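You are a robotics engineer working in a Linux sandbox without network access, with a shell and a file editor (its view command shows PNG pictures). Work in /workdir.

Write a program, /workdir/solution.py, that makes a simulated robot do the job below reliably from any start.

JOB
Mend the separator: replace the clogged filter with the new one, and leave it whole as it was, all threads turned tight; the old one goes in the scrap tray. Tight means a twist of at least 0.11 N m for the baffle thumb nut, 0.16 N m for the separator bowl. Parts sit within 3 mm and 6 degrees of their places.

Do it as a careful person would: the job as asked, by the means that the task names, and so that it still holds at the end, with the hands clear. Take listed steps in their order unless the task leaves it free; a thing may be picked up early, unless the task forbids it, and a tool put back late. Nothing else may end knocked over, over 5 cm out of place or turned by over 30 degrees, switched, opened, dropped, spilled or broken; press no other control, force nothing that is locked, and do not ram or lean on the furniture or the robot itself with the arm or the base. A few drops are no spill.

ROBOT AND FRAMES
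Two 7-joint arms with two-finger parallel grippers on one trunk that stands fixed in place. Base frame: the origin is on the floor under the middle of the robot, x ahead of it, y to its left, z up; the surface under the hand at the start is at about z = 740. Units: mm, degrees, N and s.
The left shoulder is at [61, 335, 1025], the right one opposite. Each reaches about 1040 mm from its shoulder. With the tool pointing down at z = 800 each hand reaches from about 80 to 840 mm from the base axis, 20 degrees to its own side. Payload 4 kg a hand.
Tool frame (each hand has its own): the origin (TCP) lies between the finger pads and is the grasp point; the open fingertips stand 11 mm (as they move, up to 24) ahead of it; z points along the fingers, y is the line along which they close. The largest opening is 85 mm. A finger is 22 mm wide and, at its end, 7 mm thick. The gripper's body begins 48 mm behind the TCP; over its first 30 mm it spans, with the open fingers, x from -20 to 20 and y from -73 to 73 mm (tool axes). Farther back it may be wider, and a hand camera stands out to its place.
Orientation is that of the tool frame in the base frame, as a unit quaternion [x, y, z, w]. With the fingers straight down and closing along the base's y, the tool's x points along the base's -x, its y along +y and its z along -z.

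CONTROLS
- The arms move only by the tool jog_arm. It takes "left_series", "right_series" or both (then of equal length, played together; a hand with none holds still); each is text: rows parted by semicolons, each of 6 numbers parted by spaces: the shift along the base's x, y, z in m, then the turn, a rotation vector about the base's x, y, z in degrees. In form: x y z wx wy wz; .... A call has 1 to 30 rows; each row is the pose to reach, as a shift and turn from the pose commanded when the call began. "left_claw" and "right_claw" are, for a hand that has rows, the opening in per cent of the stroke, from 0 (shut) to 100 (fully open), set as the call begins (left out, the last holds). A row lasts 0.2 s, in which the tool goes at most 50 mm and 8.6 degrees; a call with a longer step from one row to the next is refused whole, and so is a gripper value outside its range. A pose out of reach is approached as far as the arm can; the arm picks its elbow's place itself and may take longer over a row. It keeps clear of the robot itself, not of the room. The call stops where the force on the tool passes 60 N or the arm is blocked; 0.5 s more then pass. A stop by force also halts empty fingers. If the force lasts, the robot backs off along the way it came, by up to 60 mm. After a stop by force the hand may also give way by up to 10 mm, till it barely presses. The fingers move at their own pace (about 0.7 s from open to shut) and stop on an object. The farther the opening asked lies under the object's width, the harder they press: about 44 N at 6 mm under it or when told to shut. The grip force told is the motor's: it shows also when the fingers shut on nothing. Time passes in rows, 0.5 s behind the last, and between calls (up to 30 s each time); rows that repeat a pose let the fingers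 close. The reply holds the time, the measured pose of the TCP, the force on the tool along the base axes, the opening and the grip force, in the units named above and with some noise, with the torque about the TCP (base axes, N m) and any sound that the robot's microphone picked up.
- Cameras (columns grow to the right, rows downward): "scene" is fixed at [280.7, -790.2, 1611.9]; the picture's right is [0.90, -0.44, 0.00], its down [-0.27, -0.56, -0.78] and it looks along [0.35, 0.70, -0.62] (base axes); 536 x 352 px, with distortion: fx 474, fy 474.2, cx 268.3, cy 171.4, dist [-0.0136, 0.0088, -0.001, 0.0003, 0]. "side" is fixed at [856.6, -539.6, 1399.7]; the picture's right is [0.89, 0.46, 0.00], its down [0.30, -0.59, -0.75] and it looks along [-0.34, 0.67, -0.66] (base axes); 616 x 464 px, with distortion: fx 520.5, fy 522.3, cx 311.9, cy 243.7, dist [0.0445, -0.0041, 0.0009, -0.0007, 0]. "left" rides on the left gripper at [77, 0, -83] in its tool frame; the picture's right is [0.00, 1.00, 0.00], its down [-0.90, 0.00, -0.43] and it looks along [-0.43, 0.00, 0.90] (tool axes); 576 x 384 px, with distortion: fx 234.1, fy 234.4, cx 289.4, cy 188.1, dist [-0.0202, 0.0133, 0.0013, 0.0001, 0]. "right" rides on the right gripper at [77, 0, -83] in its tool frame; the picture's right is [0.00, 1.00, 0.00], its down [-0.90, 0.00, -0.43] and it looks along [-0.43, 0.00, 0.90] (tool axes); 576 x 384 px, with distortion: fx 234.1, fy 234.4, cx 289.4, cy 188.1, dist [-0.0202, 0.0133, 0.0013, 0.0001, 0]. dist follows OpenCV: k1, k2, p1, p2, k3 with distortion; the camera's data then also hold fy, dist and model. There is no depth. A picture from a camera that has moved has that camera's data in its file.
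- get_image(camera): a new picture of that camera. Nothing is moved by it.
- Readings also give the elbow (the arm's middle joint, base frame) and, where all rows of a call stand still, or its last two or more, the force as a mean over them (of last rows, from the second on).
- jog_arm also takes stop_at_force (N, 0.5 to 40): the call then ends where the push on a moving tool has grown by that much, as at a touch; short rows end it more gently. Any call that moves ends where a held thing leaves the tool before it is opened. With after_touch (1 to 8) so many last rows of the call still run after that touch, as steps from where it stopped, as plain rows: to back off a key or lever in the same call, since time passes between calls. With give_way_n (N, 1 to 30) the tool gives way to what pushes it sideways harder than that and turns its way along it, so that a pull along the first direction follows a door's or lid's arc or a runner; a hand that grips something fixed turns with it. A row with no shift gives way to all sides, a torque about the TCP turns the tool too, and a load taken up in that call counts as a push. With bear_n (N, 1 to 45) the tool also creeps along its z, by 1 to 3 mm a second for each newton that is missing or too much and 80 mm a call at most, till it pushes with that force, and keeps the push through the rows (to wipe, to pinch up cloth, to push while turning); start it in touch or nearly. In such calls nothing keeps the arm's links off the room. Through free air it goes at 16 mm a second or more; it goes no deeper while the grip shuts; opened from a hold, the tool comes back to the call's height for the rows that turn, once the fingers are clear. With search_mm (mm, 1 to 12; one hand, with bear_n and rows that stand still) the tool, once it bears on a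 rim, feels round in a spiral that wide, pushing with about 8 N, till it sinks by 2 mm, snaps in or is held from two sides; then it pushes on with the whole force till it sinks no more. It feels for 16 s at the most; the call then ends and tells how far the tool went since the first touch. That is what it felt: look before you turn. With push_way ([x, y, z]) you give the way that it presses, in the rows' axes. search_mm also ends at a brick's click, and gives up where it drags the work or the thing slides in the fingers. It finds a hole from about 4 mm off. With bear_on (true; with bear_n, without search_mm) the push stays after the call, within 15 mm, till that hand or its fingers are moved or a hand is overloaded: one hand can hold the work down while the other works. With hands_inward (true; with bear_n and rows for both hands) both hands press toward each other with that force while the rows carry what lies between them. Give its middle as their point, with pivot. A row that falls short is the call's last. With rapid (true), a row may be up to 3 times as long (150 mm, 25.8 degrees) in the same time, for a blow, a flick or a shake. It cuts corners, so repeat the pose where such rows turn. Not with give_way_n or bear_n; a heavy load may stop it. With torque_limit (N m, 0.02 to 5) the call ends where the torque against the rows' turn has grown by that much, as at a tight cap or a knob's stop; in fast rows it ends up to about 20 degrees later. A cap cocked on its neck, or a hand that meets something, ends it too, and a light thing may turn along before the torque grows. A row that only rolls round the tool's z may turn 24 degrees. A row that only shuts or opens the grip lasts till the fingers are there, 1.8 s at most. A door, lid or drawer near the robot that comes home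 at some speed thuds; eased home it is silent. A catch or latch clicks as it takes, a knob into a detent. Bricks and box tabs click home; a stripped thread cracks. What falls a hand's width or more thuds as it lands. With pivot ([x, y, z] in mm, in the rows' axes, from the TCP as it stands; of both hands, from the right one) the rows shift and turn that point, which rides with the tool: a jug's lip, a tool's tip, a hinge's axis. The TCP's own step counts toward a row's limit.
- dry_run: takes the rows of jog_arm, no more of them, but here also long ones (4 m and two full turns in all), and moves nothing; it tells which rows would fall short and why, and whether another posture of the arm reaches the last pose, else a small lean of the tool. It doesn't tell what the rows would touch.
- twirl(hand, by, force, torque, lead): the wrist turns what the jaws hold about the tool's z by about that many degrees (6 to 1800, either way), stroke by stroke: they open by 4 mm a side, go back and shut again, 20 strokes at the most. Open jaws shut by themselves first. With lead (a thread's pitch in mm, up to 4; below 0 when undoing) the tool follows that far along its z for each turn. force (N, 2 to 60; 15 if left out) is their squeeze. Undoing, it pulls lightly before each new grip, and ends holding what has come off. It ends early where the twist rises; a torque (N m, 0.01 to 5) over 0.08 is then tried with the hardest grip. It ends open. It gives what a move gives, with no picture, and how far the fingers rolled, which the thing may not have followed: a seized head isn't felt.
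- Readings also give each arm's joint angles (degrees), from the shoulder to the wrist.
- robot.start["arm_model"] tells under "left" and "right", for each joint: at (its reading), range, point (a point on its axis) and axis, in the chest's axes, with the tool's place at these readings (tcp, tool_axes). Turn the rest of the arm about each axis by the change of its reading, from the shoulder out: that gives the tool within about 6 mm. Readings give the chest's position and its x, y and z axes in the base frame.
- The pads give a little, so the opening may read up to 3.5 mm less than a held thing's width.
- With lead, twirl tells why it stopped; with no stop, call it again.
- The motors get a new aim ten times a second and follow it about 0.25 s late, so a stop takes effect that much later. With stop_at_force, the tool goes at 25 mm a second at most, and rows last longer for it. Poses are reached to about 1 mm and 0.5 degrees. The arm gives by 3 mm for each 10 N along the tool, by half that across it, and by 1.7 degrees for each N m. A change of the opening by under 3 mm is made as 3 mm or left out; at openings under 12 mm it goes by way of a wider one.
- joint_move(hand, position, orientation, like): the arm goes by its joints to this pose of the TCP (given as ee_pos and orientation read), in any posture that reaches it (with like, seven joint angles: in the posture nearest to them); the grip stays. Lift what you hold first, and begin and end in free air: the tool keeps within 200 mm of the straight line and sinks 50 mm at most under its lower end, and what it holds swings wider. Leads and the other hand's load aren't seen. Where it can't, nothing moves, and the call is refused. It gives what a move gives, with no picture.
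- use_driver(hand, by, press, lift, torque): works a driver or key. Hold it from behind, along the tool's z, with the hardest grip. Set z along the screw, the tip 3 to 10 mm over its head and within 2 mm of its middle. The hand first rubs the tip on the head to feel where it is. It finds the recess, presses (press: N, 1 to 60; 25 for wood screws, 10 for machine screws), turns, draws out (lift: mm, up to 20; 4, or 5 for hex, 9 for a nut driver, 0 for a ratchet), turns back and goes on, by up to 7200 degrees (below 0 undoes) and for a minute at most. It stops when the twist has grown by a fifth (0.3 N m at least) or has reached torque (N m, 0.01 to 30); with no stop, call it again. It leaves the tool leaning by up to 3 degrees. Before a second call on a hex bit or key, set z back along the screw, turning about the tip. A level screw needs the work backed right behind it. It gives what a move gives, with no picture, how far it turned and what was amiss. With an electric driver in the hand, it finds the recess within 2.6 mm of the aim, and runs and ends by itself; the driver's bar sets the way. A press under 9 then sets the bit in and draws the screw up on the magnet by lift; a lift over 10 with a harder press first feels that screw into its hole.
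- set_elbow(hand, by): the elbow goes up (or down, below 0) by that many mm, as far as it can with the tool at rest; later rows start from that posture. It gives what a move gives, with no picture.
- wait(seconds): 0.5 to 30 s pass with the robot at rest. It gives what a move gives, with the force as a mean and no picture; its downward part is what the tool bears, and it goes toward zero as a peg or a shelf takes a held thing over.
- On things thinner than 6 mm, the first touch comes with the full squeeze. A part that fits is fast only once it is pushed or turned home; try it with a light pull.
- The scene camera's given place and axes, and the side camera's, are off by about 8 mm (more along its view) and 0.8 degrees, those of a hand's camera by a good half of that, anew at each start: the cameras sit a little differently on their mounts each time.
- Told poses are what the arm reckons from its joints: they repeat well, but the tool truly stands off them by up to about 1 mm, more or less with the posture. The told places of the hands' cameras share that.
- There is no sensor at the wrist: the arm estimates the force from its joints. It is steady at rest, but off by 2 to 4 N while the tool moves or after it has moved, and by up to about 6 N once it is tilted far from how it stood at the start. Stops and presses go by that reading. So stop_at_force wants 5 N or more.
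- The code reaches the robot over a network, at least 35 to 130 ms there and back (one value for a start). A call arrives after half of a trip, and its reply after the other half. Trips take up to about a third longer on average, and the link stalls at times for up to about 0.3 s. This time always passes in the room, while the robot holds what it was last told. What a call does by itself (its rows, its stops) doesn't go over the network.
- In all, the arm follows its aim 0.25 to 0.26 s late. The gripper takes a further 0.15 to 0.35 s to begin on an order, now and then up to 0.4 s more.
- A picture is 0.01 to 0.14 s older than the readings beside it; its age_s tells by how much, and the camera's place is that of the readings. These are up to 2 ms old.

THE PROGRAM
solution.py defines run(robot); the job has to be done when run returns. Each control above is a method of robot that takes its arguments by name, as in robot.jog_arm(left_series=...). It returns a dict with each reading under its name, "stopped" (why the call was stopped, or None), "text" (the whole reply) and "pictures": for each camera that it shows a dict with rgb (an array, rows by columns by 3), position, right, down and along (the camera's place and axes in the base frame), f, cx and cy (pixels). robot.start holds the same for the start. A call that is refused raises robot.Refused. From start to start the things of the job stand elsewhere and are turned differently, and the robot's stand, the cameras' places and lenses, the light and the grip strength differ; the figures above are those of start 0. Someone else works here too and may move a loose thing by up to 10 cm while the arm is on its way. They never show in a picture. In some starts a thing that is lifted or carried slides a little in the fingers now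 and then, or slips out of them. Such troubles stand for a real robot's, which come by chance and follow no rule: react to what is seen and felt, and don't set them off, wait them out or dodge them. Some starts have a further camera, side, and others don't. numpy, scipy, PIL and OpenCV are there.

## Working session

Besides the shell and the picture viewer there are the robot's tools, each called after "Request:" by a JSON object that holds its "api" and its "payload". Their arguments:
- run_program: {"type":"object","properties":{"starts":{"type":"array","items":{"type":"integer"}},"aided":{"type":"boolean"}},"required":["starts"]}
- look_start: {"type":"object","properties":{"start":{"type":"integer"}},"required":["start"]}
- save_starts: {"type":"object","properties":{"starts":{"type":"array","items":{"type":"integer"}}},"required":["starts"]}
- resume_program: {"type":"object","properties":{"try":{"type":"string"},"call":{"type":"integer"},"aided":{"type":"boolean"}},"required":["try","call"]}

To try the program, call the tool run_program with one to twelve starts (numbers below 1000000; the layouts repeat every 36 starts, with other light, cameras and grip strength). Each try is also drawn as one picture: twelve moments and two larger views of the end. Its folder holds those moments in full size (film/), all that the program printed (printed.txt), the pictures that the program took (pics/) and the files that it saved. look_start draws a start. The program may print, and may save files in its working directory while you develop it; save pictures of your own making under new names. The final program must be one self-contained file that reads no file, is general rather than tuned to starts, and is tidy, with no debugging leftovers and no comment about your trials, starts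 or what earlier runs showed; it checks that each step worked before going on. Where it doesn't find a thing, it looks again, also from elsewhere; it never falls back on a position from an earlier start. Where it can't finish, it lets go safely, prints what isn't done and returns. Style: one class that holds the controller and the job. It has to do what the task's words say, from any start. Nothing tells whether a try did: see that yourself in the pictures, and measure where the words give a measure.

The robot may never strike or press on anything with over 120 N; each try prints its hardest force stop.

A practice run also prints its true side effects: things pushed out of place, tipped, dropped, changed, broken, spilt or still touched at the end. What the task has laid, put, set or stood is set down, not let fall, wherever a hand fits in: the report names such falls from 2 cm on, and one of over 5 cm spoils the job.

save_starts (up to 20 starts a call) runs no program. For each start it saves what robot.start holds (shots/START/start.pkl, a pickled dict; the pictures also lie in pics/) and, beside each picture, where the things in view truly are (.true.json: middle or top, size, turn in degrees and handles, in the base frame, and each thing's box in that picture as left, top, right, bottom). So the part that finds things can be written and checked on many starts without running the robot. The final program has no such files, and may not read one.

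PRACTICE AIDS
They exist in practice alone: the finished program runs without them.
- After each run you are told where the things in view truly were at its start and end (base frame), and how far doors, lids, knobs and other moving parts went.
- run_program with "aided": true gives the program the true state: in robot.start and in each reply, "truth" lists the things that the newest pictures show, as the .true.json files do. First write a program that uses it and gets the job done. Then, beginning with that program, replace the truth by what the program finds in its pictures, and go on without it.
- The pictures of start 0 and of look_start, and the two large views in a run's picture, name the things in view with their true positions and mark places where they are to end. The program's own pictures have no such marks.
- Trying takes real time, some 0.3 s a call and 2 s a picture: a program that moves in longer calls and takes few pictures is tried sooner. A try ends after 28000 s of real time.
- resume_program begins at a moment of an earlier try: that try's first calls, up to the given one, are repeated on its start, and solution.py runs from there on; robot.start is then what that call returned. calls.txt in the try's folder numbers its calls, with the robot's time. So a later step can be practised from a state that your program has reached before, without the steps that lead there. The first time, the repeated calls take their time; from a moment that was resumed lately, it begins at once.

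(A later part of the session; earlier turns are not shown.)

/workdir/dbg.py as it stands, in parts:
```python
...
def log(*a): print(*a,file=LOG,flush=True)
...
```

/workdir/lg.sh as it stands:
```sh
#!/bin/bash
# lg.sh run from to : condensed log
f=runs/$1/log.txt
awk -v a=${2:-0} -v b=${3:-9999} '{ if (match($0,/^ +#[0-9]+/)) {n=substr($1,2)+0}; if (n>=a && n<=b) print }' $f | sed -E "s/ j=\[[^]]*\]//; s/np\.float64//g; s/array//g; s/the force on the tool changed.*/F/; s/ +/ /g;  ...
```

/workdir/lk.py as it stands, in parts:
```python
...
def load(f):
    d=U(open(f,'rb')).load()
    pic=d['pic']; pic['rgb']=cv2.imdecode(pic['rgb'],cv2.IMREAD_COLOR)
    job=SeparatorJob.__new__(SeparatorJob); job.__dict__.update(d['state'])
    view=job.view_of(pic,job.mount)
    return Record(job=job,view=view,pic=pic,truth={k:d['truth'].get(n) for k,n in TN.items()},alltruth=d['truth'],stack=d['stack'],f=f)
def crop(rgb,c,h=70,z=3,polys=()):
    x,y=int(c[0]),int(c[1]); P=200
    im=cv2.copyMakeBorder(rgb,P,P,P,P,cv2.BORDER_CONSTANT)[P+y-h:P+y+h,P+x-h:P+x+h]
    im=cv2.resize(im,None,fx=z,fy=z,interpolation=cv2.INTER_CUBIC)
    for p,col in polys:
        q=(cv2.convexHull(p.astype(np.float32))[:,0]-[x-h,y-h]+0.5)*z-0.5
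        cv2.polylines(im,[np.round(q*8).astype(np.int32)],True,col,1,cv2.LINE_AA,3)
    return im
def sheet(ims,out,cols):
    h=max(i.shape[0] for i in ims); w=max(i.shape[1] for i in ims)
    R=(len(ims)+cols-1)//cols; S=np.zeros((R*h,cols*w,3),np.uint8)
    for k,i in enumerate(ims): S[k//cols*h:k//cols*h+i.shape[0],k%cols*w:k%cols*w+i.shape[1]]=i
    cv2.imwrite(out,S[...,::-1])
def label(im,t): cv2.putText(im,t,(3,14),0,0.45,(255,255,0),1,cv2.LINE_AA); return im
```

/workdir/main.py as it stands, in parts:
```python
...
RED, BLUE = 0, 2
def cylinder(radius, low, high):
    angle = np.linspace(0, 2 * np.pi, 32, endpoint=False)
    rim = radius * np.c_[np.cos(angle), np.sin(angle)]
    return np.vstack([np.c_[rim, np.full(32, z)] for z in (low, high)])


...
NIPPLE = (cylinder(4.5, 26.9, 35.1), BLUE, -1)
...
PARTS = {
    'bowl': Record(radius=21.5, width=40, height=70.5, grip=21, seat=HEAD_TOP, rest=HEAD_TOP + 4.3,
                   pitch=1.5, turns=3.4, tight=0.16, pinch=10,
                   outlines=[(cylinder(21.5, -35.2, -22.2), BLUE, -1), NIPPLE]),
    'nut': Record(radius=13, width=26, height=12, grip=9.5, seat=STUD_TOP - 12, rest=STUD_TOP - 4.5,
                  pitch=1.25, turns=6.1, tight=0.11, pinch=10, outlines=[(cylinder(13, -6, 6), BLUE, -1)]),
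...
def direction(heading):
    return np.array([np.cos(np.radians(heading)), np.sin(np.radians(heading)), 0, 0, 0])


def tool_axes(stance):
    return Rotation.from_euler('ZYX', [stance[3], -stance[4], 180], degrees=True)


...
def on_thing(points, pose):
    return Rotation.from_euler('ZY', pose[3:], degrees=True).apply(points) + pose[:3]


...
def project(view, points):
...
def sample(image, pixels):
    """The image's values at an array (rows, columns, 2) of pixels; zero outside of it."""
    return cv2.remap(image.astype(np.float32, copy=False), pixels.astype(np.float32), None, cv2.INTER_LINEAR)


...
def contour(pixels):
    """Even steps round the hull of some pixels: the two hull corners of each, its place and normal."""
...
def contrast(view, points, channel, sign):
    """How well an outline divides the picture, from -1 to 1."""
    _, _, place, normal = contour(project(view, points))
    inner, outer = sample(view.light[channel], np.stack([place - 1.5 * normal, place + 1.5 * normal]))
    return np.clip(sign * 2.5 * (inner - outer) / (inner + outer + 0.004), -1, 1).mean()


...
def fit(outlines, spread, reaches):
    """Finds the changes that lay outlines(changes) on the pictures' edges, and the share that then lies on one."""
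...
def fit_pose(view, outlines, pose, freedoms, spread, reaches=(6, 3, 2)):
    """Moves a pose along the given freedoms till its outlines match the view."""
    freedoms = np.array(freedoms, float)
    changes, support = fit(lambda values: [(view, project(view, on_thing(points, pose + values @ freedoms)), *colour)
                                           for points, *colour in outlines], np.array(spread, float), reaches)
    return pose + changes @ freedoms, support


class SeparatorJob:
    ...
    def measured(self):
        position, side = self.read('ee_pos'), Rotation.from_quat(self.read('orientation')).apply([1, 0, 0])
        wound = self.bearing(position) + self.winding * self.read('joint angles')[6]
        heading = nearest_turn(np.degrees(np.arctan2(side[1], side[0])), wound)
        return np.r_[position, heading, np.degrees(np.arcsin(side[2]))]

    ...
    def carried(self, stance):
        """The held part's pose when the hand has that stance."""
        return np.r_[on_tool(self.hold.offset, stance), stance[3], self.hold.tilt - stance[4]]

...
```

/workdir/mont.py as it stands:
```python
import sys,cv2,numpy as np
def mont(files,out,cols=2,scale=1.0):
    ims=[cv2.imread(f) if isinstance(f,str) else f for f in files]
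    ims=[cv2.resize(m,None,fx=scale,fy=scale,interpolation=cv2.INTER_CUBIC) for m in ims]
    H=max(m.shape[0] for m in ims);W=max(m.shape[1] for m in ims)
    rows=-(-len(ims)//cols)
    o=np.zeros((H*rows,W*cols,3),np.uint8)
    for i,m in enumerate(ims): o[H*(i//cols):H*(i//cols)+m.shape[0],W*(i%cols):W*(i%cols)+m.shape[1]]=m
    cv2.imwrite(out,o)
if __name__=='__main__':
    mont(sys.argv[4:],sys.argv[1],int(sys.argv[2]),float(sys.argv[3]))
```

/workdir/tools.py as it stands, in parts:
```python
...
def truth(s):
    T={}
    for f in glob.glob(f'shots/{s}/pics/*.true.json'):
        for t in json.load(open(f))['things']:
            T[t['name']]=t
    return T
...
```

Request:
{"api": "run_program", "payload": {"starts": [0,8,9,10,11,12,13,14], "aided": true}}

```text
start 0: the program ran to its end; ended at 394 s after 303 calls; force stops 0; side effects: none; picture: runs/018_start0/film.png
truly, at the start (base frame, mm): new filter middle [693.0, -164.0, 761.0], turned 58.0 degrees; baffle thumb nut middle [665.0, -50.0, 826.0], turned -90.0 degrees; separator bowl middle [665.0, -50.0, 820.0], turned -90.0 degrees; clogged filter middle [665.0, -50.0, 807.0], turned -90.0 degrees; trap scrap top [665.0, 180.0, 752.0], turned -90.0 degrees; scrap tray middle [665.0, 180.0, 759.0], turned -90.0 degrees; separator head middle [665.0, -50.0, 790.0], turned -90.0 degrees; separator project board middle [655.0, -50.0, 752.0], turned -90.0 degrees
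truly, at the end (base frame, mm): new filter middle [577.0, 40.0, 761.0], turned 92.0 degrees; baffle thumb nut middle [665.0, -49.0, 826.0], turned -90.0 degrees; separator bowl middle [632.0, -169.0, 783.0], turned 124.0 degrees; clogged filter middle [665.0, -49.0, 807.0], turned -90.0 degrees; trap scrap top [665.0, 180.0, 752.0], turned -90.0 degrees; separator head middle [665.0, -49.0, 790.0], turned -90.0 degrees; separator project board middle [655.0, -50.0, 752.0], turned -90.0 degrees; separator leaflet middle [933.0, -10.0, 873.0], turned -86.0 degrees; scrap tray middle [665.0, 180.0, 759.0], turned -90.0 degrees
LOST new filter 95
LOST new filter 169
cpu 6

start 8: the program ran to its end; ended at 454 s after 343 calls; force stops 0; side effects: none; picture: runs/018_start8/film.png
truly, at the start (base frame, mm): new filter middle [672.0, -27.0, 761.0], turned 80.0 degrees; baffle thumb nut middle [715.0, -100.0, 826.0], turned -90.0 degrees; separator bowl middle [715.0, -100.0, 820.0], turned -90.0 degrees; clogged filter middle [715.0, -100.0, 807.0], turned -90.0 degrees; trap scrap top [715.0, 130.0, 752.0], turned -90.0 degrees; separator head middle [715.0, -100.0, 790.0], turned -90.0 degrees; scrap tray middle [715.0, 130.0, 759.0], turned -90.0 degrees; separator project board middle [705.0, -100.0, 752.0], turned -90.0 degrees
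truly, at the end (base frame, mm): new filter middle [627.0, -11.0, 761.0], turned 81.0 degrees; baffle thumb nut middle [715.0, -99.0, 826.0], turned -90.0 degrees; separator bowl middle [683.0, -219.0, 783.0], turned 162.0 degrees; clogged filter middle [715.0, -99.0, 807.0], turned -90.0 degrees; trap scrap top [715.0, 130.0, 752.0], turned -90.0 degrees; separator head middle [715.0, -99.0, 790.0], turned -90.0 degrees; separator project board middle [705.0, -100.0, 752.0], turned -90.0 degrees; separator leaflet middle [971.0, -137.0, 873.0], turned -91.0 degrees; scrap tray middle [715.0, 130.0, 759.0], turned -90.0 degrees
cpu 6

start 9: the program ran to its end; ended at 448 s after 351 calls; force stops 0; side effects: none; picture: runs/018_start9/film.png
truly, at the start (base frame, mm): new filter middle [713.0, -155.0, 761.0], turned -108.0 degrees; baffle thumb nut middle [665.0, -50.0, 826.0], turned -90.0 degrees; separator bowl middle [665.0, -50.0, 820.0], turned -90.0 degrees; clogged filter middle [665.0, -50.0, 807.0], turned -90.0 degrees; trap scrap top [665.0, 180.0, 752.0], turned -90.0 degrees; scrap tray middle [665.0, 180.0, 759.0], turned -90.0 degrees; separator head middle [665.0, -50.0, 790.0], turned -90.0 degrees; separator project board middle [655.0, -50.0, 752.0], turned -90.0 degrees
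truly, at the end (base frame, mm): new filter middle [635.0, -156.0, 761.0], turned -90.0 degrees; baffle thumb nut middle [665.0, -49.0, 826.0], turned -90.0 degrees; separator bowl middle [565.0, 49.0, 783.0], turned 117.0 degrees; clogged filter middle [665.0, -49.0, 807.0], turned -90.0 degrees; trap scrap top [665.0, 180.0, 752.0], turned -90.0 degrees; separator head middle [665.0, -49.0, 790.0], turned -90.0 degrees; separator project board middle [655.0, -50.0, 752.0], turned -90.0 degrees; scrap tray middle [665.0, 180.0, 759.0], turned -90.0 degrees; separator leaflet middle [936.0, -52.0, 873.0], turned -91.0 degrees
LOST bowl 261
cpu 8

start 10: the program ran to its end; ended at 459 s after 340 calls; force stops 0; side effects: none; picture: runs/018_start10/film.png
truly, at the start (base frame, mm): new filter middle [699.0, -101.0, 761.0], turned -77.0 degrees; baffle thumb nut middle [615.0, 0.0, 826.0], turned -90.0 degrees; separator bowl middle [615.0, 0.0, 820.0], turned -90.0 degrees; clogged filter middle [615.0, 0.0, 807.0], turned -90.0 degrees; trap scrap top [615.0, 230.0, 752.0], turned -90.0 degrees; separator head middle [615.0, 0.0, 790.0], turned -90.0 degrees; separator project board middle [605.0, 0.0, 752.0], turned -90.0 degrees; scrap tray middle [615.0, 230.0, 759.0], turned -90.0 degrees
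truly, at the end (base frame, mm): new filter middle [527.0, 88.0, 761.0], turned -61.0 degrees; baffle thumb nut middle [616.0, 0.0, 826.0], turned -90.0 degrees; separator bowl middle [584.0, -122.0, 783.0], turned 106.0 degrees; clogged filter middle [616.0, 0.0, 807.0], turned -90.0 degrees; trap scrap top [615.0, 230.0, 752.0], turned -90.0 degrees; separator head middle [616.0, 0.0, 790.0], turned -90.0 degrees; separator project board middle [605.0, 0.0, 752.0], turned -90.0 degrees; separator leaflet middle [888.0, 79.0, 873.0], turned -90.0 degrees; scrap tray middle [615.0, 230.0, 759.0], turned -90.0 degrees
cpu 6

start 11: the program ran to its end; ended at 432 s after 340 calls; force stops 0; side effects: none; picture: runs/018_start11/film.png
truly, at the start (base frame, mm): new filter middle [737.0, -242.0, 761.0], turned -40.0 degrees; baffle thumb nut middle [715.0, -100.0, 826.0], turned -90.0 degrees; separator bowl middle [715.0, -100.0, 820.0], turned -90.0 degrees; clogged filter middle [715.0, -100.0, 807.0], turned -90.0 degrees; trap scrap top [715.0, 130.0, 752.0], turned -90.0 degrees; scrap tray middle [715.0, 130.0, 759.0], turned -90.0 degrees; separator head middle [715.0, -100.0, 790.0], turned -90.0 degrees; separator project board middle [705.0, -100.0, 752.0], turned -90.0 degrees
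truly, at the end (base frame, mm): new filter middle [626.0, -10.0, 761.0], turned -38.0 degrees; baffle thumb nut middle [715.0, -99.0, 826.0], turned -90.0 degrees; separator bowl middle [683.0, -220.0, 783.0], turned 117.0 degrees; clogged filter middle [715.0, -99.0, 807.0], turned -90.0 degrees; trap scrap top [715.0, 130.0, 752.0], turned -90.0 degrees; separator head middle [715.0, -99.0, 790.0], turned -90.0 degrees; separator project board middle [705.0, -100.0, 752.0], turned -90.0 degrees; separator leaflet middle [996.0, -109.0, 873.0], turned -91.0 degrees; scrap tray middle [715.0, 130.0, 759.0], turned -90.0 degrees
cpu 6

start 12: the program ran to its end; ended at 436 s after 341 calls; force stops 0; side effects: none; picture: runs/018_start12/film.png
truly, at the start (base frame, mm): new filter middle [613.0, -34.0, 761.0], turned -51.0 degrees; baffle thumb nut middle [665.0, -100.0, 826.0], turned -90.0 degrees; separator bowl middle [665.0, -100.0, 820.0], turned -90.0 degrees; clogged filter middle [665.0, -100.0, 807.0], turned -90.0 degrees; trap scrap top [665.0, 130.0, 752.0], turned -90.0 degrees; separator head middle [665.0, -100.0, 790.0], turned -90.0 degrees; separator project board middle [655.0, -100.0, 752.0], turned -90.0 degrees; scrap tray middle [665.0, 130.0, 759.0], turned -90.0 degrees
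truly, at the end (base frame, mm): new filter middle [577.0, -11.0, 761.0], turned 52.0 degrees; baffle thumb nut middle [665.0, -100.0, 826.0], turned -90.0 degrees; separator bowl middle [633.0, -221.0, 783.0], turned 100.0 degrees; clogged filter middle [665.0, -100.0, 807.0], turned -90.0 degrees; trap scrap top [665.0, 130.0, 752.0], turned -90.0 degrees; separator head middle [665.0, -100.0, 790.0], turned -90.0 degrees; separator project board middle [655.0, -100.0, 752.0], turned -90.0 degrees; separator leaflet middle [927.0, -177.0, 873.0], turned -90.0 degrees; scrap tray middle [665.0, 130.0, 759.0], turned -90.0 degrees
cpu 6

start 13: the program ran to its end; ended at 409 s after 329 calls; force stops 0; side effects: none; picture: runs/018_start13/film.png
truly, at the start (base frame, mm): new filter middle [674.0, -224.0, 761.0], turned 41.0 degrees; baffle thumb nut middle [665.0, -50.0, 826.0], turned -90.0 degrees; separator bowl middle [665.0, -50.0, 820.0], turned -90.0 degrees; clogged filter middle [665.0, -50.0, 807.0], turned -90.0 degrees; trap scrap top [665.0, 180.0, 752.0], turned -90.0 degrees; scrap tray middle [665.0, 180.0, 759.0], turned -90.0 degrees; separator head middle [665.0, -50.0, 790.0], turned -90.0 degrees; separator project board middle [655.0, -50.0, 752.0], turned -90.0 degrees
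truly, at the end (base frame, mm): new filter middle [694.0, -156.0, 761.0], turned 29.0 degrees; baffle thumb nut middle [665.0, -50.0, 826.0], turned -90.0 degrees; separator bowl middle [583.0, -16.0, 783.0], turned 179.0 degrees; clogged filter middle [665.0, -50.0, 807.0], turned -90.0 degrees; trap scrap top [665.0, 180.0, 752.0], turned -90.0 degrees; separator head middle [665.0, -50.0, 790.0], turned -90.0 degrees; separator project board middle [655.0, -50.0, 752.0], turned -90.0 degrees; scrap tray middle [665.0, 180.0, 759.0], turned -90.0 degrees
LOST bowl 319
cpu 6

start 14: the program ran to its end; ended at 433 s after 346 calls; force stops 0; side effects: none; picture: runs/018_start14/film.png
truly, at the start (base frame, mm): new filter middle [681.0, -140.0, 761.0], turned -153.0 degrees; baffle thumb nut middle [615.0, 0.0, 826.0], turned -90.0 degrees; separator bowl middle [615.0, 0.0, 820.0], turned -90.0 degrees; clogged filter middle [615.0, 0.0, 807.0], turned -90.0 degrees; trap scrap top [615.0, 230.0, 752.0], turned -90.0 degrees; scrap tray middle [615.0, 230.0, 759.0], turned -90.0 degrees; separator head middle [615.0, 0.0, 790.0], turned -90.0 degrees; separator project board middle [605.0, 0.0, 752.0], turned -90.0 degrees; separator leaflet middle [880.0, -55.0, 873.0], turned -92.0 degrees
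truly, at the end (base frame, mm): new filter middle [527.0, 90.0, 761.0], turned -166.0 degrees; baffle thumb nut middle [615.0, 0.0, 826.0], turned -90.0 degrees; separator bowl middle [582.0, -121.0, 783.0], turned 105.0 degrees; clogged filter middle [615.0, 0.0, 807.0], turned -90.0 degrees; trap scrap top [615.0, 230.0, 752.0], turned -90.0 degrees; separator head middle [615.0, 0.0, 790.0], turned -90.0 degrees; separator project board middle [605.0, 0.0, 752.0], turned -90.0 degrees; separator leaflet middle [880.0, -55.0, 873.0], turned -92.0 degrees; scrap tray middle [615.0, 230.0, 759.0], turned -90.0 degrees
cpu 7
```

```bash
cd /workdir; cat > holds.py <<'E'
import re,glob,sys
for f in sorted(glob.glob(f'runs/{sys.argv[1]}_*/log.txt')):
    prev=None; out=''
    for l in open(f):
        if l.startswith('< take'): prev=None
        m=re.search(r'#(\d+).*gap=(\S+).*HOLD (\w+) \[(.*?)\] tilt (\S+?)[\'"]',l)
        if m:
            o=[float(x) for x in m.group(4).split()]
            if prev is not None and (max(abs(a-b) for a,b in zip(o,prev[1]))>1.8 or abs(float(m.group(5))-prev[2])>3):
                out+=f'\n   #{m.group(1)} {m.group(3)} {prev[1]} {prev[2]} -> {o} {m.group(5)} gap {m.group(2)}'
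                prev=None
            if prev is None: prev=(m.group(3),o,float(m.group(5)))
    if out: print(f,out)
E
python3 holds.py 018; W=330 ./lg.sh 018_start0 90 100;  W=330 ./lg.sh 018_start0 166 170; W=330 ./lg.sh 018_start9 258 262; W=330 ./lg.sh 018_start13 316 320
```

```text
runs/018_start0/log.txt 
   #95 new [-0.2, -0.2, 0.0] 0.0 -> [-11.1, 9.8, 22.4] 0 gap 12.4/0.1
   #169 new [-0.6, -0.4, -0.1] 0.0 -> [-12.3, 30.3, 51.7] 0 gap 11.5/0.1
runs/018_start10/log.txt 
   #72 bow [1.5, -1.1, -0.5] 0.0 -> [2.3, 0.9, -0.2] 0 gap 38.7/36.5
runs/018_start13/log.txt 
   #266 new [1.1, -0.1, -0.0] 0.0 -> [0.7, -0.6, -2.0] 0 gap 21.3/28.1
   #319 bow [0.1, -0.8, 0.3] 0.0 -> [-20.0, 25.8, 53.2] 0 gap 30.4/0.0
runs/018_start14/log.txt 
   #101 new [0.3, 0.7, 0.0] 0.0 -> [0.0, 0.9, -2.6] 0 gap 21.2/29.6
   #223 bow [0.3, 1.0, 0.3] 0.0 -> [0.1, 1.2, 17.9] 1 gap 38.8/33.9
   #320 bow [-0.0, 0.6, -0.8] 0.0 -> [-0.1, 1.1, 9.3] 1 gap 38.8/33.7
runs/018_start9/log.txt 
   #73 bow [-1.2, 1.1, -0.1] 0.0 -> [-1.3, -1.1, -0.0] 0 gap 39.6/34.9
   #261 bow [-0.4, -0.7, -0.7] 0.0 -> [-4.2, 26.2, 50.0] 32 gap 30.4/0.0
   #289 new [-0.4, -0.4, -0.0] 0.0 -> [0.2, -0.6, -3.4] 0 gap 21.1/36.6
   #305 new [0.2, -0.6, -3.4] 0.0 -> [-0.3, -1.0, -6.5] 1 gap 21.1/36.5
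 #91 jog_arm[1] t=157.8 p=[692.5, -163.1, 796.7] F=[-0.2, 1.3, -1.3] Tz=-0.15 gap=22.1/37.4 {} ['HOLD new [-0.4 -0.3 -0.6] tilt 0']
 #92 jog_arm[13] t=161.0 p=[541.8, -72.3, 810.8] F=[-0.1, 0.9, 0.3] Tz=-0.05 gap=22.1/37.3 {} ['HOLD new [-0.6 -0.7 -0.5] tilt 0']
 #93 wait[] t=162.1 p=[541.9, -72.4, 810.7] F=[-0.4, 1.0, 0.4] Tz=-0.07 gap=22.1/37.9 ['HOLD new [-0.6 -0.8 0.4] tilt 0']
 LOOK 94 [541.9 -72.4 810.7 30.02 -0.25] [('bowl', [595.0, -169.0, 783.0], 0), ('nut', [665.0, -49.0, 826.0], 0), ('old filter', [665.0, -49.0, 807.0], 0), ('new filter', [541.0, -72.0, 792.0], 0)]
 #95 jog_arm[6] t=164.0 p=[590.7, 8.2, 801.6] F=[-0.2, -0.3, 0.9] Tz=-0.07 gap=12.4/0.1 {} ['HOLD new [-11.1 9.8 22.4] tilt 0', 'stopped in row 6 (right hand): the held thing left the tool; the commanded pose is now the measured one']
LOST
 #96 jog_arm[2] t=165.0 p=[590.3, 8.2, 841.3] F=[-0.6, 1.0, -0.4] Tz=0.0 gap=12.4/0.0 {} 
> locate ['new filter'] call 96
 #97 jog_arm[1] t=167.0 p=[590.6, 8.2, 841.4] F=[-0.5, 1.1, 0.0] Tz=0.0 gap=84.9/0.0 {claw: 100.0} 
 #98 jog_arm[1] t=167.8 p=[590.1, 7.8, 850.5] F=[0.1, 1.4, -0.2] Tz=-0.05 gap=84.9/0.0 {} 
 #99 jog_arm[7] t=169.8 p=[505.8, 7.7, 894.1] F=[-1.1, 0.9, -1.3] Tz=-0.11 gap=84.9/0.0 {} 
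 #100 wait[] t=170.8 p=[505.0, 7.7, 894.2] F=[-0.8, 1.1, -1.1] Tz=-0.06 gap=84.9/0.0 
 LOOK 101 [505. 7.7 894.2 -0.16 19.92] [('bowl', [595.0, -169.0, 783.0], 0), ('nut', [665.0, -49.0, 826.0], 0), ('old filter', [665.0, -49.0, 807.0], 0), ('new filter', [586.0, -6.0, 761.0], 0)]
< note_loose_things [] ['bowl', 'new filter'] ({'nut': ([665.08, -48.72, 826. , 0. , 0. ]), 'old filter': ([665.08, -48.72, 807. , 0. , 0. ]), 'bowl': ([ 594.52, -167.62, 783.25, 0. , 0. ]), 'new filter': ([585.7 , -4.86, 761. , 0. , 0. ])}, ([660., 180., 770., 90., 0.]))
< locate ['new filter'] None 
> fetch ['bowl'] call 101
> pick_from_mat ['bowl'] call 101
< plan_grip ['bowl'] [ 594.52 -167.62 783.64 -0.01 0. ] 
 #166 jog_arm[11] t=241.9 p=[553.6, -170.8, 871.6] F=[0.1, 0.9, -0.9] Tz=0.08 gap=22.1/40.0 {} ['HOLD new [ 0.2 -0.7 0.5] tilt 0']
 #167 wait[] t=242.9 p=[553.7, -170.5, 871.6] F=[0.3, 1.0, -0.9] Tz=0.08 gap=22.1/39.9 ['HOLD new [ 0.1 -0.4 0.5] tilt 0']
 LOOK 168 [ 553.7 -170.5 871.6 14.59 0. ] [('bowl', [633.0, -169.0, 783.0], 0), ('nut', [665.0, -49.0, 826.0], 0), ('old filter', [665.0, -49.0, 807.0], 0), ('new filter', [554.0, -170.0, 853.0], 0)]
 #169 jog_arm[9] t=245.0 p=[568.1, -61.6, 830.8] F=[-1.2, 0.5, 1.2] Tz=0.01 gap=11.5/0.1 {} ['HOLD new [-12.3 30.3 51.7] tilt 0', 'stopped in row 7 (right hand): the held thing left the tool; the commanded pose is now the measured one']
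LOST
 #170 jog_arm[2] t=246.0 p=[567.9, -61.6, 871.2] F=[-0.5, 0.6, -1.3] Tz=0.06 gap=11.5/0.0 {} 
> locate ['new filter'] call 170
 #258 jog_arm[6] t=346.6 p=[575.8, -30.2, 842.8] F=[-0.6, 0.6, 0.7] Tz=-0.14 gap=39.6/33.8 {} ['HOLD bow [-0. -0.2 0.3] tilt 0']
 #259 wait[] t=347.7 p=[575.7, -30.2, 842.7] F=[-0.7, 0.5, 0.6] Tz=-0.12 gap=39.6/34.5 ['HOLD bow [ 0.1 -0.2 0.2] tilt 0']
 LOOK 260 [575.7 -30.2 842.7 0. 0. ] [('bowl', [575.0, -30.0, 841.0], 0), ('nut', [665.0, -49.0, 826.0], 0), ('old filter', [665.0, -49.0, 807.0], 0), ('new filter', [693.0, -155.0, 761.0], 0)]
 #261 jog_arm[7] t=349.3 p=[589.1, 63.1, 840.6] F=[-0.7, 1.2, 4.4] Tz=-0.04 gap=30.4/0.0 {} ['HOLD bow [-4.2 26.2 50. ] tilt 32', 'stopped in row 6 (right hand): the held thing left the tool; the commanded pose is now the measured one']
LOST
 #262 jog_arm[2] t=350.2 p=[588.7, 63.5, 880.6] F=[-0.8, -1.1, 0.7] Tz=-0.08 gap=30.4/0.0 {} 
> locate ['bowl'] call 262
 #316 wait[] t=395.5 p=[537.6, -121.3, 802.6] F=[2.0, -2.3, 0.7] Tz=0.01 gap=39.5/26.2 ['HOLD bow [ 0.7 -0.2 -0.2] tilt 0']
 LOOK 317 [ 537.6 -121.3 802.6 15.17 -0.05] [('bowl', [538.0, -121.0, 802.0], 0), ('nut', [665.0, -50.0, 826.0], 0), ('old filter', [665.0, -50.0, 807.0], 0), ('new filter', [694.0, -156.0, 761.0], 0)]
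 #318 jog_arm[1] t=396.4 p=[537.6, -121.2, 806.6] F=[0.0, -0.7, -1.8] Tz=0.07 gap=39.5/26.3 {} ['HOLD bow [ 0.6 -0.1 -0.2] tilt 0']
 #319 jog_arm[9] t=398.6 p=[595.8, 14.6, 836.7] F=[0.5, -1.7, -0.3] Tz=0.04 gap=30.4/0.0 {} ['HOLD bow [-20. 25.8 53.2] tilt 0', 'stopped in row 9 (right hand): the held thing left the tool; the commanded pose is now the measured one']
LOST
 #320 jog_arm[2] t=399.6 p=[595.9, 14.6, 876.8] F=[1.7, 0.0, -1.9] Tz=0.01 gap=30.4/0.1 {} 
> locate ['bowl'] call 320
```

```bash
cd /workdir; f(){ W=170 ./lg.sh $1 $2 $3 | grep -v LOOK; echo; }; f 018_start13 263 267; f 018_start14 98 102; f 018_start14 220 224; f 018_start14 317 321; f 018_start9 286 290; f 018_start9 302 306
```

```text
 #263 wait[] t=339.5 p=[694.3, -157.2, 779.3] F=[1.8, -0.2, -0.2] Tz=0.2 gap=22.0/28.7 ['HOLD new [ 1.1 -0.1 -0. ] tilt 0']
< refit_hold [] None ('new filter', ([-0.36, 0. , 18.3 ]), (-0.0), ([ 693.95, -157.29, 761. , 14.7 , 0. ]))
< pick_from_mat ['new filter'] True 
< fetch ['new filter'] None 
 #265 jog_arm[1] t=340.4 p=[693.3, -157.5, 796.9] F=[0.0, -0.6, -0.6] Tz=0.1 gap=22.0/29.3 {} ['HOLD new [ 1.2 -0.3 0.6] tilt 0']
 #266 jog_arm[12] t=343.4 p=[558.8, -44.7, 800.3] F=[0.2, -1.5, 0.8] Tz=0.01 gap=21.3/28.1 {} ['HOLD new [ 0.7 -0.6 -2. ] tilt 0']
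 #267 wait[] t=344.4 p=[559.0, -44.8, 800.2] F=[0.1, -1.5, 0.8] Tz=0.01 gap=21.3/27.8 ['HOLD new [ 0.6 -0.7 -2.1] tilt 0']

 #98 wait[] t=165.7 p=[549.0, -53.9, 814.7] F=[0.1, 1.6, 1.2] Tz=0.0 gap=22.0/31.3 ['HOLD new [ 0.6 0.7 -0. ] tilt 0']
 #100 jog_arm[1] t=166.6 p=[548.8, -54.1, 817.4] F=[0.5, 1.1, 0.3] Tz=-0.14 gap=22.0/30.6 {} ['HOLD new [ 0.4 1.5 -0.3] tilt 0']
 #101 jog_arm[6] t=168.3 p=[512.4, 37.6, 828.1] F=[1.2, 0.5, -1.1] Tz=-0.05 gap=21.2/29.6 {} ['HOLD new [ 0. 0.9 -2.6] tilt 0']
 #102 wait[] t=169.4 p=[512.5, 37.3, 828.1] F=[1.2, 0.4, -1.1] Tz=-0.06 gap=21.2/29.8 ['HOLD new [ 0.1 0.6 -2.6] tilt 0']

 #220 wait[] t=295.6 p=[583.3, -121.3, 784.9] F=[0.1, 1.2, 4.4] Tz=0.1 gap=38.4/34.5 ['HOLD bow [0.3 1. 0.3] tilt 0']
< refit_hold [] None ('bowl', ([-0.04, 0. , 1.65]), (0.2), ([ 583.27, -121.32, 783.25, 30.38, 0. ]))
< pick_from_mat ['bowl'] True 
< fetch ['bowl'] None 
 #222 jog_arm[1] t=296.6 p=[583.2, -121.6, 802.6] F=[0.2, 0.7, 0.0] Tz=-0.1 gap=38.4/33.8 {} ['HOLD bow [ 0.5 0.8 -0.1] tilt 0']
 #223 jog_arm[7] t=298.6 p=[488.4, -110.0, 836.6] F=[1.9, 1.4, -1.5] Tz=-0.1 gap=38.8/33.9 {} ['HOLD bow [ 0.1 1.2 17.9] tilt 1']
 #224 wait[] t=299.6 p=[488.5, -109.8, 836.4] F=[1.9, 1.4, -1.4] Tz=-0.09 gap=38.8/33.7 ['HOLD bow [ 0.4 0.4 18.7] tilt 1']

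 #317 wait[] t=400.7 p=[584.5, -122.0, 784.9] F=[1.0, -0.1, 4.1] Tz=-0.04 gap=38.8/34.4 ['HOLD bow [-0. 0.6 -0.8] tilt 0']
< refit_hold [] None ('bowl', ([-0.89, 0. , 1.64]), (0.6), ([ 583.74, -122.43, 783.25, 29.66, 0. ]))
< pick_from_mat ['bowl'] True 
< fetch ['bowl'] None 
 #319 jog_arm[1] t=401.7 p=[583.2, -122.1, 802.7] F=[1.7, -0.2, -0.3] Tz=-0.1 gap=38.8/34.4 {} ['HOLD bow [0.3 0.7 0.1] tilt 0']
 #320 jog_arm[13] t=404.8 p=[490.2, 75.4, 855.9] F=[0.7, 0.7, 0.4] Tz=-0.08 gap=38.8/33.7 {} ['HOLD bow [-0.1 1.1 9.3] tilt 1']
 #321 wait[] t=405.9 p=[490.1, 75.2, 855.9] F=[0.8, 0.7, 0.4] Tz=-0.08 gap=38.8/34.1 ['HOLD bow [0.1 1. 9.3] tilt 1']

 #286 wait[] t=377.8 p=[561.9, -56.6, 833.6] F=[-0.3, 0.0, 0.2] Tz=0.13 gap=21.1/36.8 ['HOLD new [-0.4 -0.6 -0.6] tilt 0']
 #288 jog_arm[1] t=378.6 p=[561.4, -56.8, 843.6] F=[-1.9, -0.9, -0.1] Tz=-0.19 gap=21.1/37.1 {} ['HOLD new [ 0.1 0.2 -0.6] tilt 0']
 #289 jog_arm[5] t=380.1 p=[591.3, -117.6, 872.8] F=[0.9, -0.3, 1.3] Tz=0.0 gap=21.1/36.6 {} ['HOLD new [ 0.2 -0.6 -3.4] tilt 0']
 #290 wait[] t=381.2 p=[591.3, -117.5, 872.8] F=[0.9, -0.5, 1.4] Tz=0.01 gap=21.1/36.6 ['HOLD new [ 0.2 -0.5 -3.4] tilt 0']

 #303 wait[] t=394.6 p=[548.6, -159.2, 825.6] F=[0.0, -0.5, 1.6] Tz=-0.04 gap=21.1/36.9 ['HOLD new [-0.1 -0.2 -3.6] tilt 0']
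< refit_hold [] None ('new filter', ([ 0.41, 0. , 18.2 ]), (0.3), ([ 549.12, -159.2 , 807.4 , 0.11, 0. ]))
 #305 jog_arm[6] t=396.5 p=[636.1, -156.1, 796.7] F=[-1.1, 0.3, 0.7] Tz=-0.08 gap=21.1/36.5 {} ['HOLD new [-0.3 -1. -6.5] tilt 1']
< set_down [748.0] [ 636.03 -156.07 779.2 14.99 0.34] 
> land [748.0] call 305
 #306 jog_arm[4] t=397.9 p=[635.9, -156.0, 783.2] F=[-1.6, 0.7, -0.1] Tz=0.11 gap=21.1/36.0 {'stop_at_force': 7} ['HOLD new [-0.1 -0.9 -6. ] tilt 1']
```

```bash
cd /workdir; cat > t6.py <<'E'
from lk import *
import collections
MARK={'bowl':NIPPLE,'nut':(cylinder(4.3,6,6),1,-1),'old filter':(cylinder(4.8,11.8,11.8),RED,-1),'new filter':(cylinder(4.8,11.8,11.8),1,-1)}
def slide(j,view):
    st=j.measured(); pose=j.carried(st); way=np.r_[tool_axes(st).apply([0,0,1]),0,0]
    pts,*col=MARK[j.held]; H=PARTS[j.held].height
    S=np.arange(-0.3*H-2,0.4*H+3,1.0)
    c=[contrast(view,on_thing(pts,pose+s*way),*col) for s in S]
    s=S[np.argmax(c)]
    p,sup=fit_pose(view,[MARK[j.held]],pose+s*way,[way,direction(st[3]+90)],(3,3),(3,2))
    return (p-pose)@way,sup,max(c),p
ims=[]; R=collections.defaultdict(list)
for f in sorted(glob.glob('runs/01[678]_start*/look*.pkl')):
    if '016' in f: continue
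    d=load(f); j=d.job
    if j.held and d.truth[j.held]:
        s,sup,c,p=slide(j,d.view)
        t=(tool_axes(j.measured()).inv().apply(np.array(d.truth[j.held]['centre'])-j.measured()[:3])-j.hold.offset)[2]
        R[(j.held,f[5:-12],tuple(np.round(j.hold.offset,3)))].append((s,t,sup,c))
        if c<0.45 or abs(s-t)>2.5: ims.append(label(crop(d.pic['rgb'],project(d.view,p[None,:3])[0],75,2,[(project(d.view,on_thing(MARK[j.held][0],p)),(255,0,0))]),f'{f[7:-4]} {s:.1f} {t:.0f} {c:.2f}'))
for n in PARTS:
    dev=[];base=[];C=[]
    for k,v in R.items():
        if k[0]!=n: continue
        v=np.array(v); base.append(v[0,0]); C+=list(v[:,3])
        for r in v[1:]:
            if abs(r[1]-v[0,1])<1.7: dev.append(r[0]-v[0,0])
            else: print('   slid',k[:2],round(r[0]-v[0,0],1),'true',round(r[1]-v[0,1],1),r[2:],end=';')
    print('\n',n,len(dev),'base',np.percentile(base,[0,25,50,75,100]),'dev',np.percentile(dev,[0,5,50,95,100]),'contrast',np.percentile(C,[0,5,50]))
print(len(ims)); sheet(ims[:15],'pics/fit.png',5)
E
python3 t6.py | cut -c1-700
```

```text
   slid ('bowl', '018_start14') 18.9 true 18.5 [1. 1.];   slid ('bowl', '018_start14') 19.0 true 18.1 [1.   0.99];   slid ('bowl', '018_start14') 18.9 true 18.5 [1.   0.94];   slid ('bowl', '018_start14') 18.5 true 17.9 [1.   0.83];   slid ('bowl', '018_start14') 18.6 true 18.2 [1.   0.99];   slid ('bowl', '018_start14') 18.2 true 18.1 [1. 1.];   slid ('bowl', '018_start14') 18.2 true 18.1 [1. 1.];   slid ('bowl', '018_start14') 10.1 true 10.0 [1.   0.45];   slid ('bowl', '018_start14') 10.1 true 10.4 [1.   0.52];   slid ('bowl', '018_start14') 9.9 true 10.4 [1.   0.47];   slid ('bowl', '018_start14') 10.2 true 10.1 [1.   0.53];   slid ('bowl', '018_start14') 10.0 true 10.8 [1.   0.58];   sl
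 bowl 165 base [-19.15  -0.13   0.08   0.35   4.8 ] dev [-5.15 -0.45  0.02  4.72 23.11] contrast [0.16 0.42 0.71]

 nut 15 base [-2.22 -0.61 -0.52 -0.21  0.7 ] dev [-0.38 -0.37 -0.07  0.34  0.49] contrast [0.41 0.62 0.86]

 old filter 16 base [-8.58  0.31  1.51  5.28  6.06] dev [-8.32 -8.01 -2.42  6.99  7.11] contrast [0.15 0.17 0.85]
   slid ('new filter', '018_start13') -2.0 true -2.1 [0.81 0.91];   slid ('new filter', '018_start13') -1.4 true -2.4 [0.71 0.91];   slid ('new filter', '018_start13') -1.7 true -2.0 [0.69 0.91];   slid ('new filter', '018_start13') -3.7 true -1.8 [0.58 0.92];   slid ('new filter', '018_start13') -1.7 true -1.9 [0.86 0.94];   slid ('new filter', '018_start14') -3.5 true -2.6 [0.54 0.91];   slid ('new filter', '018_start14') -3.9 true -3.1 [0.51 0.88];   slid ('new filter', '018_start14') -1.3 true -3.3 [0.81 0.81];   slid ('new filter', '018_start14') -3.3 true -2.7 [0.54 0.85];   slid ('new filter', '018_start14') -3.3 true -3.4 [0.57 0.86];   slid ('new filter', '018_start14') -1.3 true -3
 new filter 148 base [-2.51 -1.93 -1.17 -0.26  0.24] dev [-3.91 -0.99  0.    1.94  2.48] contrast [0.7  0.76 0.91]
47
```

View /workdir/pics/fit.png

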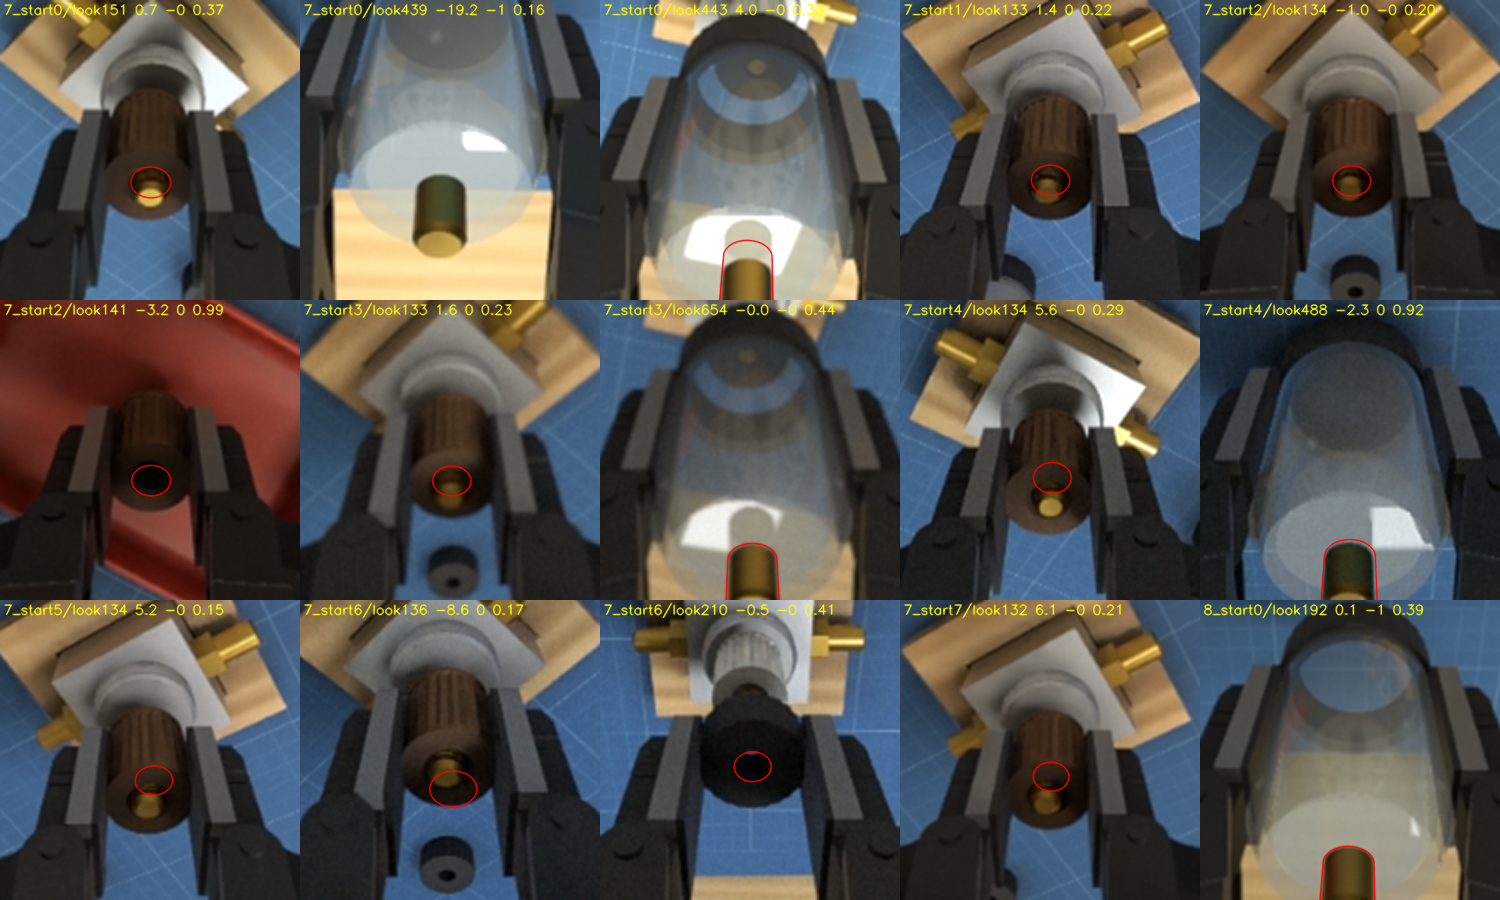

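```bash
cd /workdir; cat > t6.py <<'E'
from lk import *
import collections, itertools
def con(view, points, channel, sign, w=1.5):
    _, _, place, normal = contour(project(view, points))
    inner, outer = sample(view.light[channel], np.stack([place - w * normal, place + w * normal]))
    return (sign * (inner - outer) / (inner + outer + 0.004)).mean()
D=[]
for f in sorted(glob.glob('runs/01[78]_start*/look*.pkl')):
    d=load(f); j=d.job
    if j.held and d.truth[j.held] and d.stack[-2]!='take_off' and 'take_off' not in d.stack:
        t=(tool_axes(j.measured()).inv().apply(np.array(d.truth[j.held]['centre'])-j.measured()[:3])-j.hold.offset)[2]
        d.view.rgb=d.view.blueness=d.view.redness=None
        D.append((j,d.view,t,f))
def slide(j,view,mark,S):
    st=j.measured(); pose=j.carried(st); way=np.r_[tool_axes(st).apply([0,0,1]),0,0]
    c=[con(view,on_thing(mark[0],pose+s*way),*mark[1:]) for s in S]
    return S[np.argmax(c)],max(c)
def ev(n,mark,S,sub=1):
    R=collections.defaultdict(list)
    for j,v,t,f in [x for x in D if x[0].held==n][::sub]:
        R[(f[5:-12],tuple(np.round(j.hold.offset,3)))].append((*slide(j,v,mark,S),t))
    dev=[];base=[];C=[];sl=[]
    for k,v in R.items():
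        v=np.array(v); base.append(v[0,0]); C+=list(v[:,1])
        for r in v[1:]:
            (dev if abs(r[2]-v[0,2])<1.7 else sl).append(r[0]-v[0,0]-(0 if abs(r[2]-v[0,2])<1.7 else r[2]-v[0,2]))
    return f"base {np.percentile(base,[0,25,50,75,100])} dev {np.percentile(dev or [0],[0,5,50,95,100])} slid {np.percentile(sl or [0],[0,100])} c {np.percentile(C,[0,5,50])}"
if __name__=='__main__':
  for r in (4.0,4.3,4.6):
    print('filter',r,ev('new filter',(cylinder(r,11.5,11.5),1,-1),np.arange(-9,9,0.3)))
    print('old',r,ev('old filter',(cylinder(r,11.5,11.5),0,-1),np.arange(-9,9,0.3)))
    print('nut',r,ev('nut',(cylinder(r,6,6),1,-1),np.arange(-6,6,0.3)))
  for r in (4.0,4.2,4.5):
   for z1 in (34,35.1):
    print('bowl',r,z1,ev('bowl',(cylinder(r,26.9,z1),2,-1),np.arange(-12,30,0.5)))
E
python3 t6.py | cut -c1-700
```

```text
filter 4.0 base [-0.6 -0.3  0.   0.   0.6] dev [-2.1 -0.6  0.   0.6  0.9] slid [-0.6  1.2] c [0.4  0.48 0.66]
old 4.0 base [-2.1  -1.87 -1.5   0.3   0.6 ] dev [-1.5  -1.4   0.15  0.8   0.9 ] slid [0. 0.] c [0.32 0.41 0.57]
nut 4.0 base [-2.1 -0.9 -0.3 -0.3  0.3] dev [-0.9 -0.9 -0.3  0.   0. ] slid [0. 0.] c [0.24 0.26 0.53]
filter 4.3 base [-1.2 -0.6 -0.3  0.   0.6] dev [-2.1 -0.6  0.   0.6  0.9] slid [-0.7  1.5] c [0.39 0.46 0.65]
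old 4.3 base [-2.4  -2.17 -1.65  0.3   0.3 ] dev [-1.2 -1.2  0.   0.9  0.9] slid [0. 0.] c [0.35 0.43 0.59]
nut 4.3 base [-2.4 -0.9 -0.3 -0.3  0.3] dev [-0.9 -0.9 -0.3  0.   0. ] slid [0. 0.] c [0.21 0.27 0.49]
filter 4.6 base [-1.8 -0.9 -0.9 -0.3  0.3] dev [-2.1 -0.9  0.   0.6  1.2] slid [-1.6  1.5] c [0.39 0.44 0.61]
old 4.6 base [-2.4  -2.17 -1.65  0.    0.3 ] dev [-2.1  -1.89  0.    0.9   0.9 ] slid [0. 0.] c [0.34 0.41 0.55]
nut 4.6 base [-3.  -0.9 -0.3 -0.3  0.9] dev [-1.8  -1.62 -0.3   0.21  0.3 ] slid [0. 0.] c [0.18 0.25 0.41]
bowl 4.0 34 base [-3.   -0.5   0.    0.12  2.  ] dev [-0.5 -0.5  0.5  1.   3.5] slid [-0.6  0.9] c [0.08 0.21 0.52]
bowl 4.0 35.1 base [-2.5  0.   0.   0.5  4.5] dev [-4.5 -0.5  0.   0.8  4. ] slid [-1.31  0.9 ] c [0.07 0.21 0.53]
bowl 4.2 34 base [-3.  -0.5 -0.5  0.   2. ] dev [-0.5 -0.5  0.   1.   3.5] slid [-0.81  0.9 ] c [0.07 0.21 0.53]
bowl 4.2 35.1 base [-2.5  0.   0.   0.5  4.5] dev [-5.  -0.5  0.   3.5  4.5] slid [-1.1  0.9] c [0.08 0.22 0.54]
bowl 4.5 34 base [-3.   -0.62 -0.5   0.    1.  ] dev [-0.5 -0.5  0.   1.   4. ] slid [-0.81  0.9 ] c [0.09 0.3  0.52]
bowl 4.5 35.1 base [-3.    0.    0.    0.12  5.  ] dev [-6.  -0.5  0.   4.3  5. ] slid [-1.1  0.9] c [0.11 0.28 0.49]
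```

```bash
cd /workdir; cat > t7.py <<'E'
import t6
from t6 import *
def con2(view, points, channel, sign, w=1.5):
    _, _, place, normal = contour(project(view, points))
    inner, outer = sample(view.light[channel], np.stack([place - w * normal, place + w * normal]))
    s=(inner - outer) / (inner + outer + 0.004)
    return (sign*s if sign else np.abs(s)).mean()
def slide(j,view,marks,S):
    st=j.measured(); pose=j.carried(st); way=np.r_[tool_axes(st).apply([0,0,1]),0,0]
    c=[sum(con2(view,on_thing(m[0],pose+s*way),*m[1:]) for m in marks) for s in S]
    return S[np.argmax(c)],max(c)
t6.slide=slide
for sg in (1,0):
    print('filter',sg,ev('new filter',[(cylinder(4.2,11.5,11.5),1,-1),(cylinder(11,-13,13),0,sg)],np.arange(-9,9,0.3)))
    print('filter top',sg,ev('new filter',[(cylinder(4.2,11.5,11.5),1,-1),(cylinder(11,-13,13),0,sg),(cylinder(11,13,13),0,sg)],np.arange(-9,9,0.3)))
    print('old',sg,ev('old filter',[(cylinder(4.2,11.5,11.5),0,-1),(cylinder(11,-13,13),2,-sg)],np.arange(-9,9,0.3)))
    print('nut',sg,ev('nut',[(cylinder(4.2,6,6),1,-1),(cylinder(13,-6,6),2,-sg)],np.arange(-6,6,0.3)))
    print('bowl',sg,ev('bowl',[(cylinder(4.4,26.9,34.5),2,-1),(cylinder(21.5,-35.2,-22.2),2,-sg)],np.arange(-12,30,0.5)))
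E
python3 t7.py | cut -c1-700
```

```text
filter 1 base [-0.9 -0.3 -0.3  0.   0.6] dev [-2.1 -0.9  0.   0.6  0.9] slid [-0.4  1.2] c [0.35 0.57 0.85]
filter top 1 base [-0.9 -0.3 -0.3  0.   0.6] dev [-2.1 -1.5 -0.3  0.6  1.5] slid [-1.4  0.9] c [0.29 0.56 0.96]
old 1 base [-2.1  -1.87 -1.2   0.38  0.9 ] dev [-1.5 -1.4  0.   0.9  0.9] slid [0. 0.] c [0.71 0.74 0.94]
nut 1 base [-1.8 -0.6 -0.  -0.   0.6] dev [-0.9  -0.81 -0.3  -0.09  0.  ] slid [0. 0.] c [0.6  0.62 0.84]
bowl 1 base [-3.   -0.5  -0.25  0.    4.  ] dev [-5.  -0.8  0.   0.5  4.5] slid [-1.1  0.9] c [0.25 0.52 0.74]
filter 0 base [-0.9 -0.3 -0.3  0.   0.6] dev [-2.1 -0.6  0.   0.9  0.9] slid [-0.4  1.5] c [0.69 0.78 0.98]
filter top 0 base [-0.9 -0.3 -0.3  0.   0.6] dev [-2.1 -0.6  0.3  0.9  0.9] slid [-0.5  1.5] c [0.9  0.99 1.29]
old 0 base [-2.1  -1.87 -1.35  0.38  0.9 ] dev [-1.8  -1.59 -0.15  0.8   0.9 ] slid [0. 0.] c [0.78 0.79 1.  ]
nut 0 base [-1.8 -0.6 -0.3 -0.   0.6] dev [-0.9  -0.81 -0.3   0.    0.  ] slid [0. 0.] c [0.67 0.71 0.91]
bowl 0 base [-3.  -0.5 -0.5  0.   1. ] dev [-1.  -0.5  0.   0.5  4.5] slid [-1.1  0.9] c [0.41 0.6  0.86]
```

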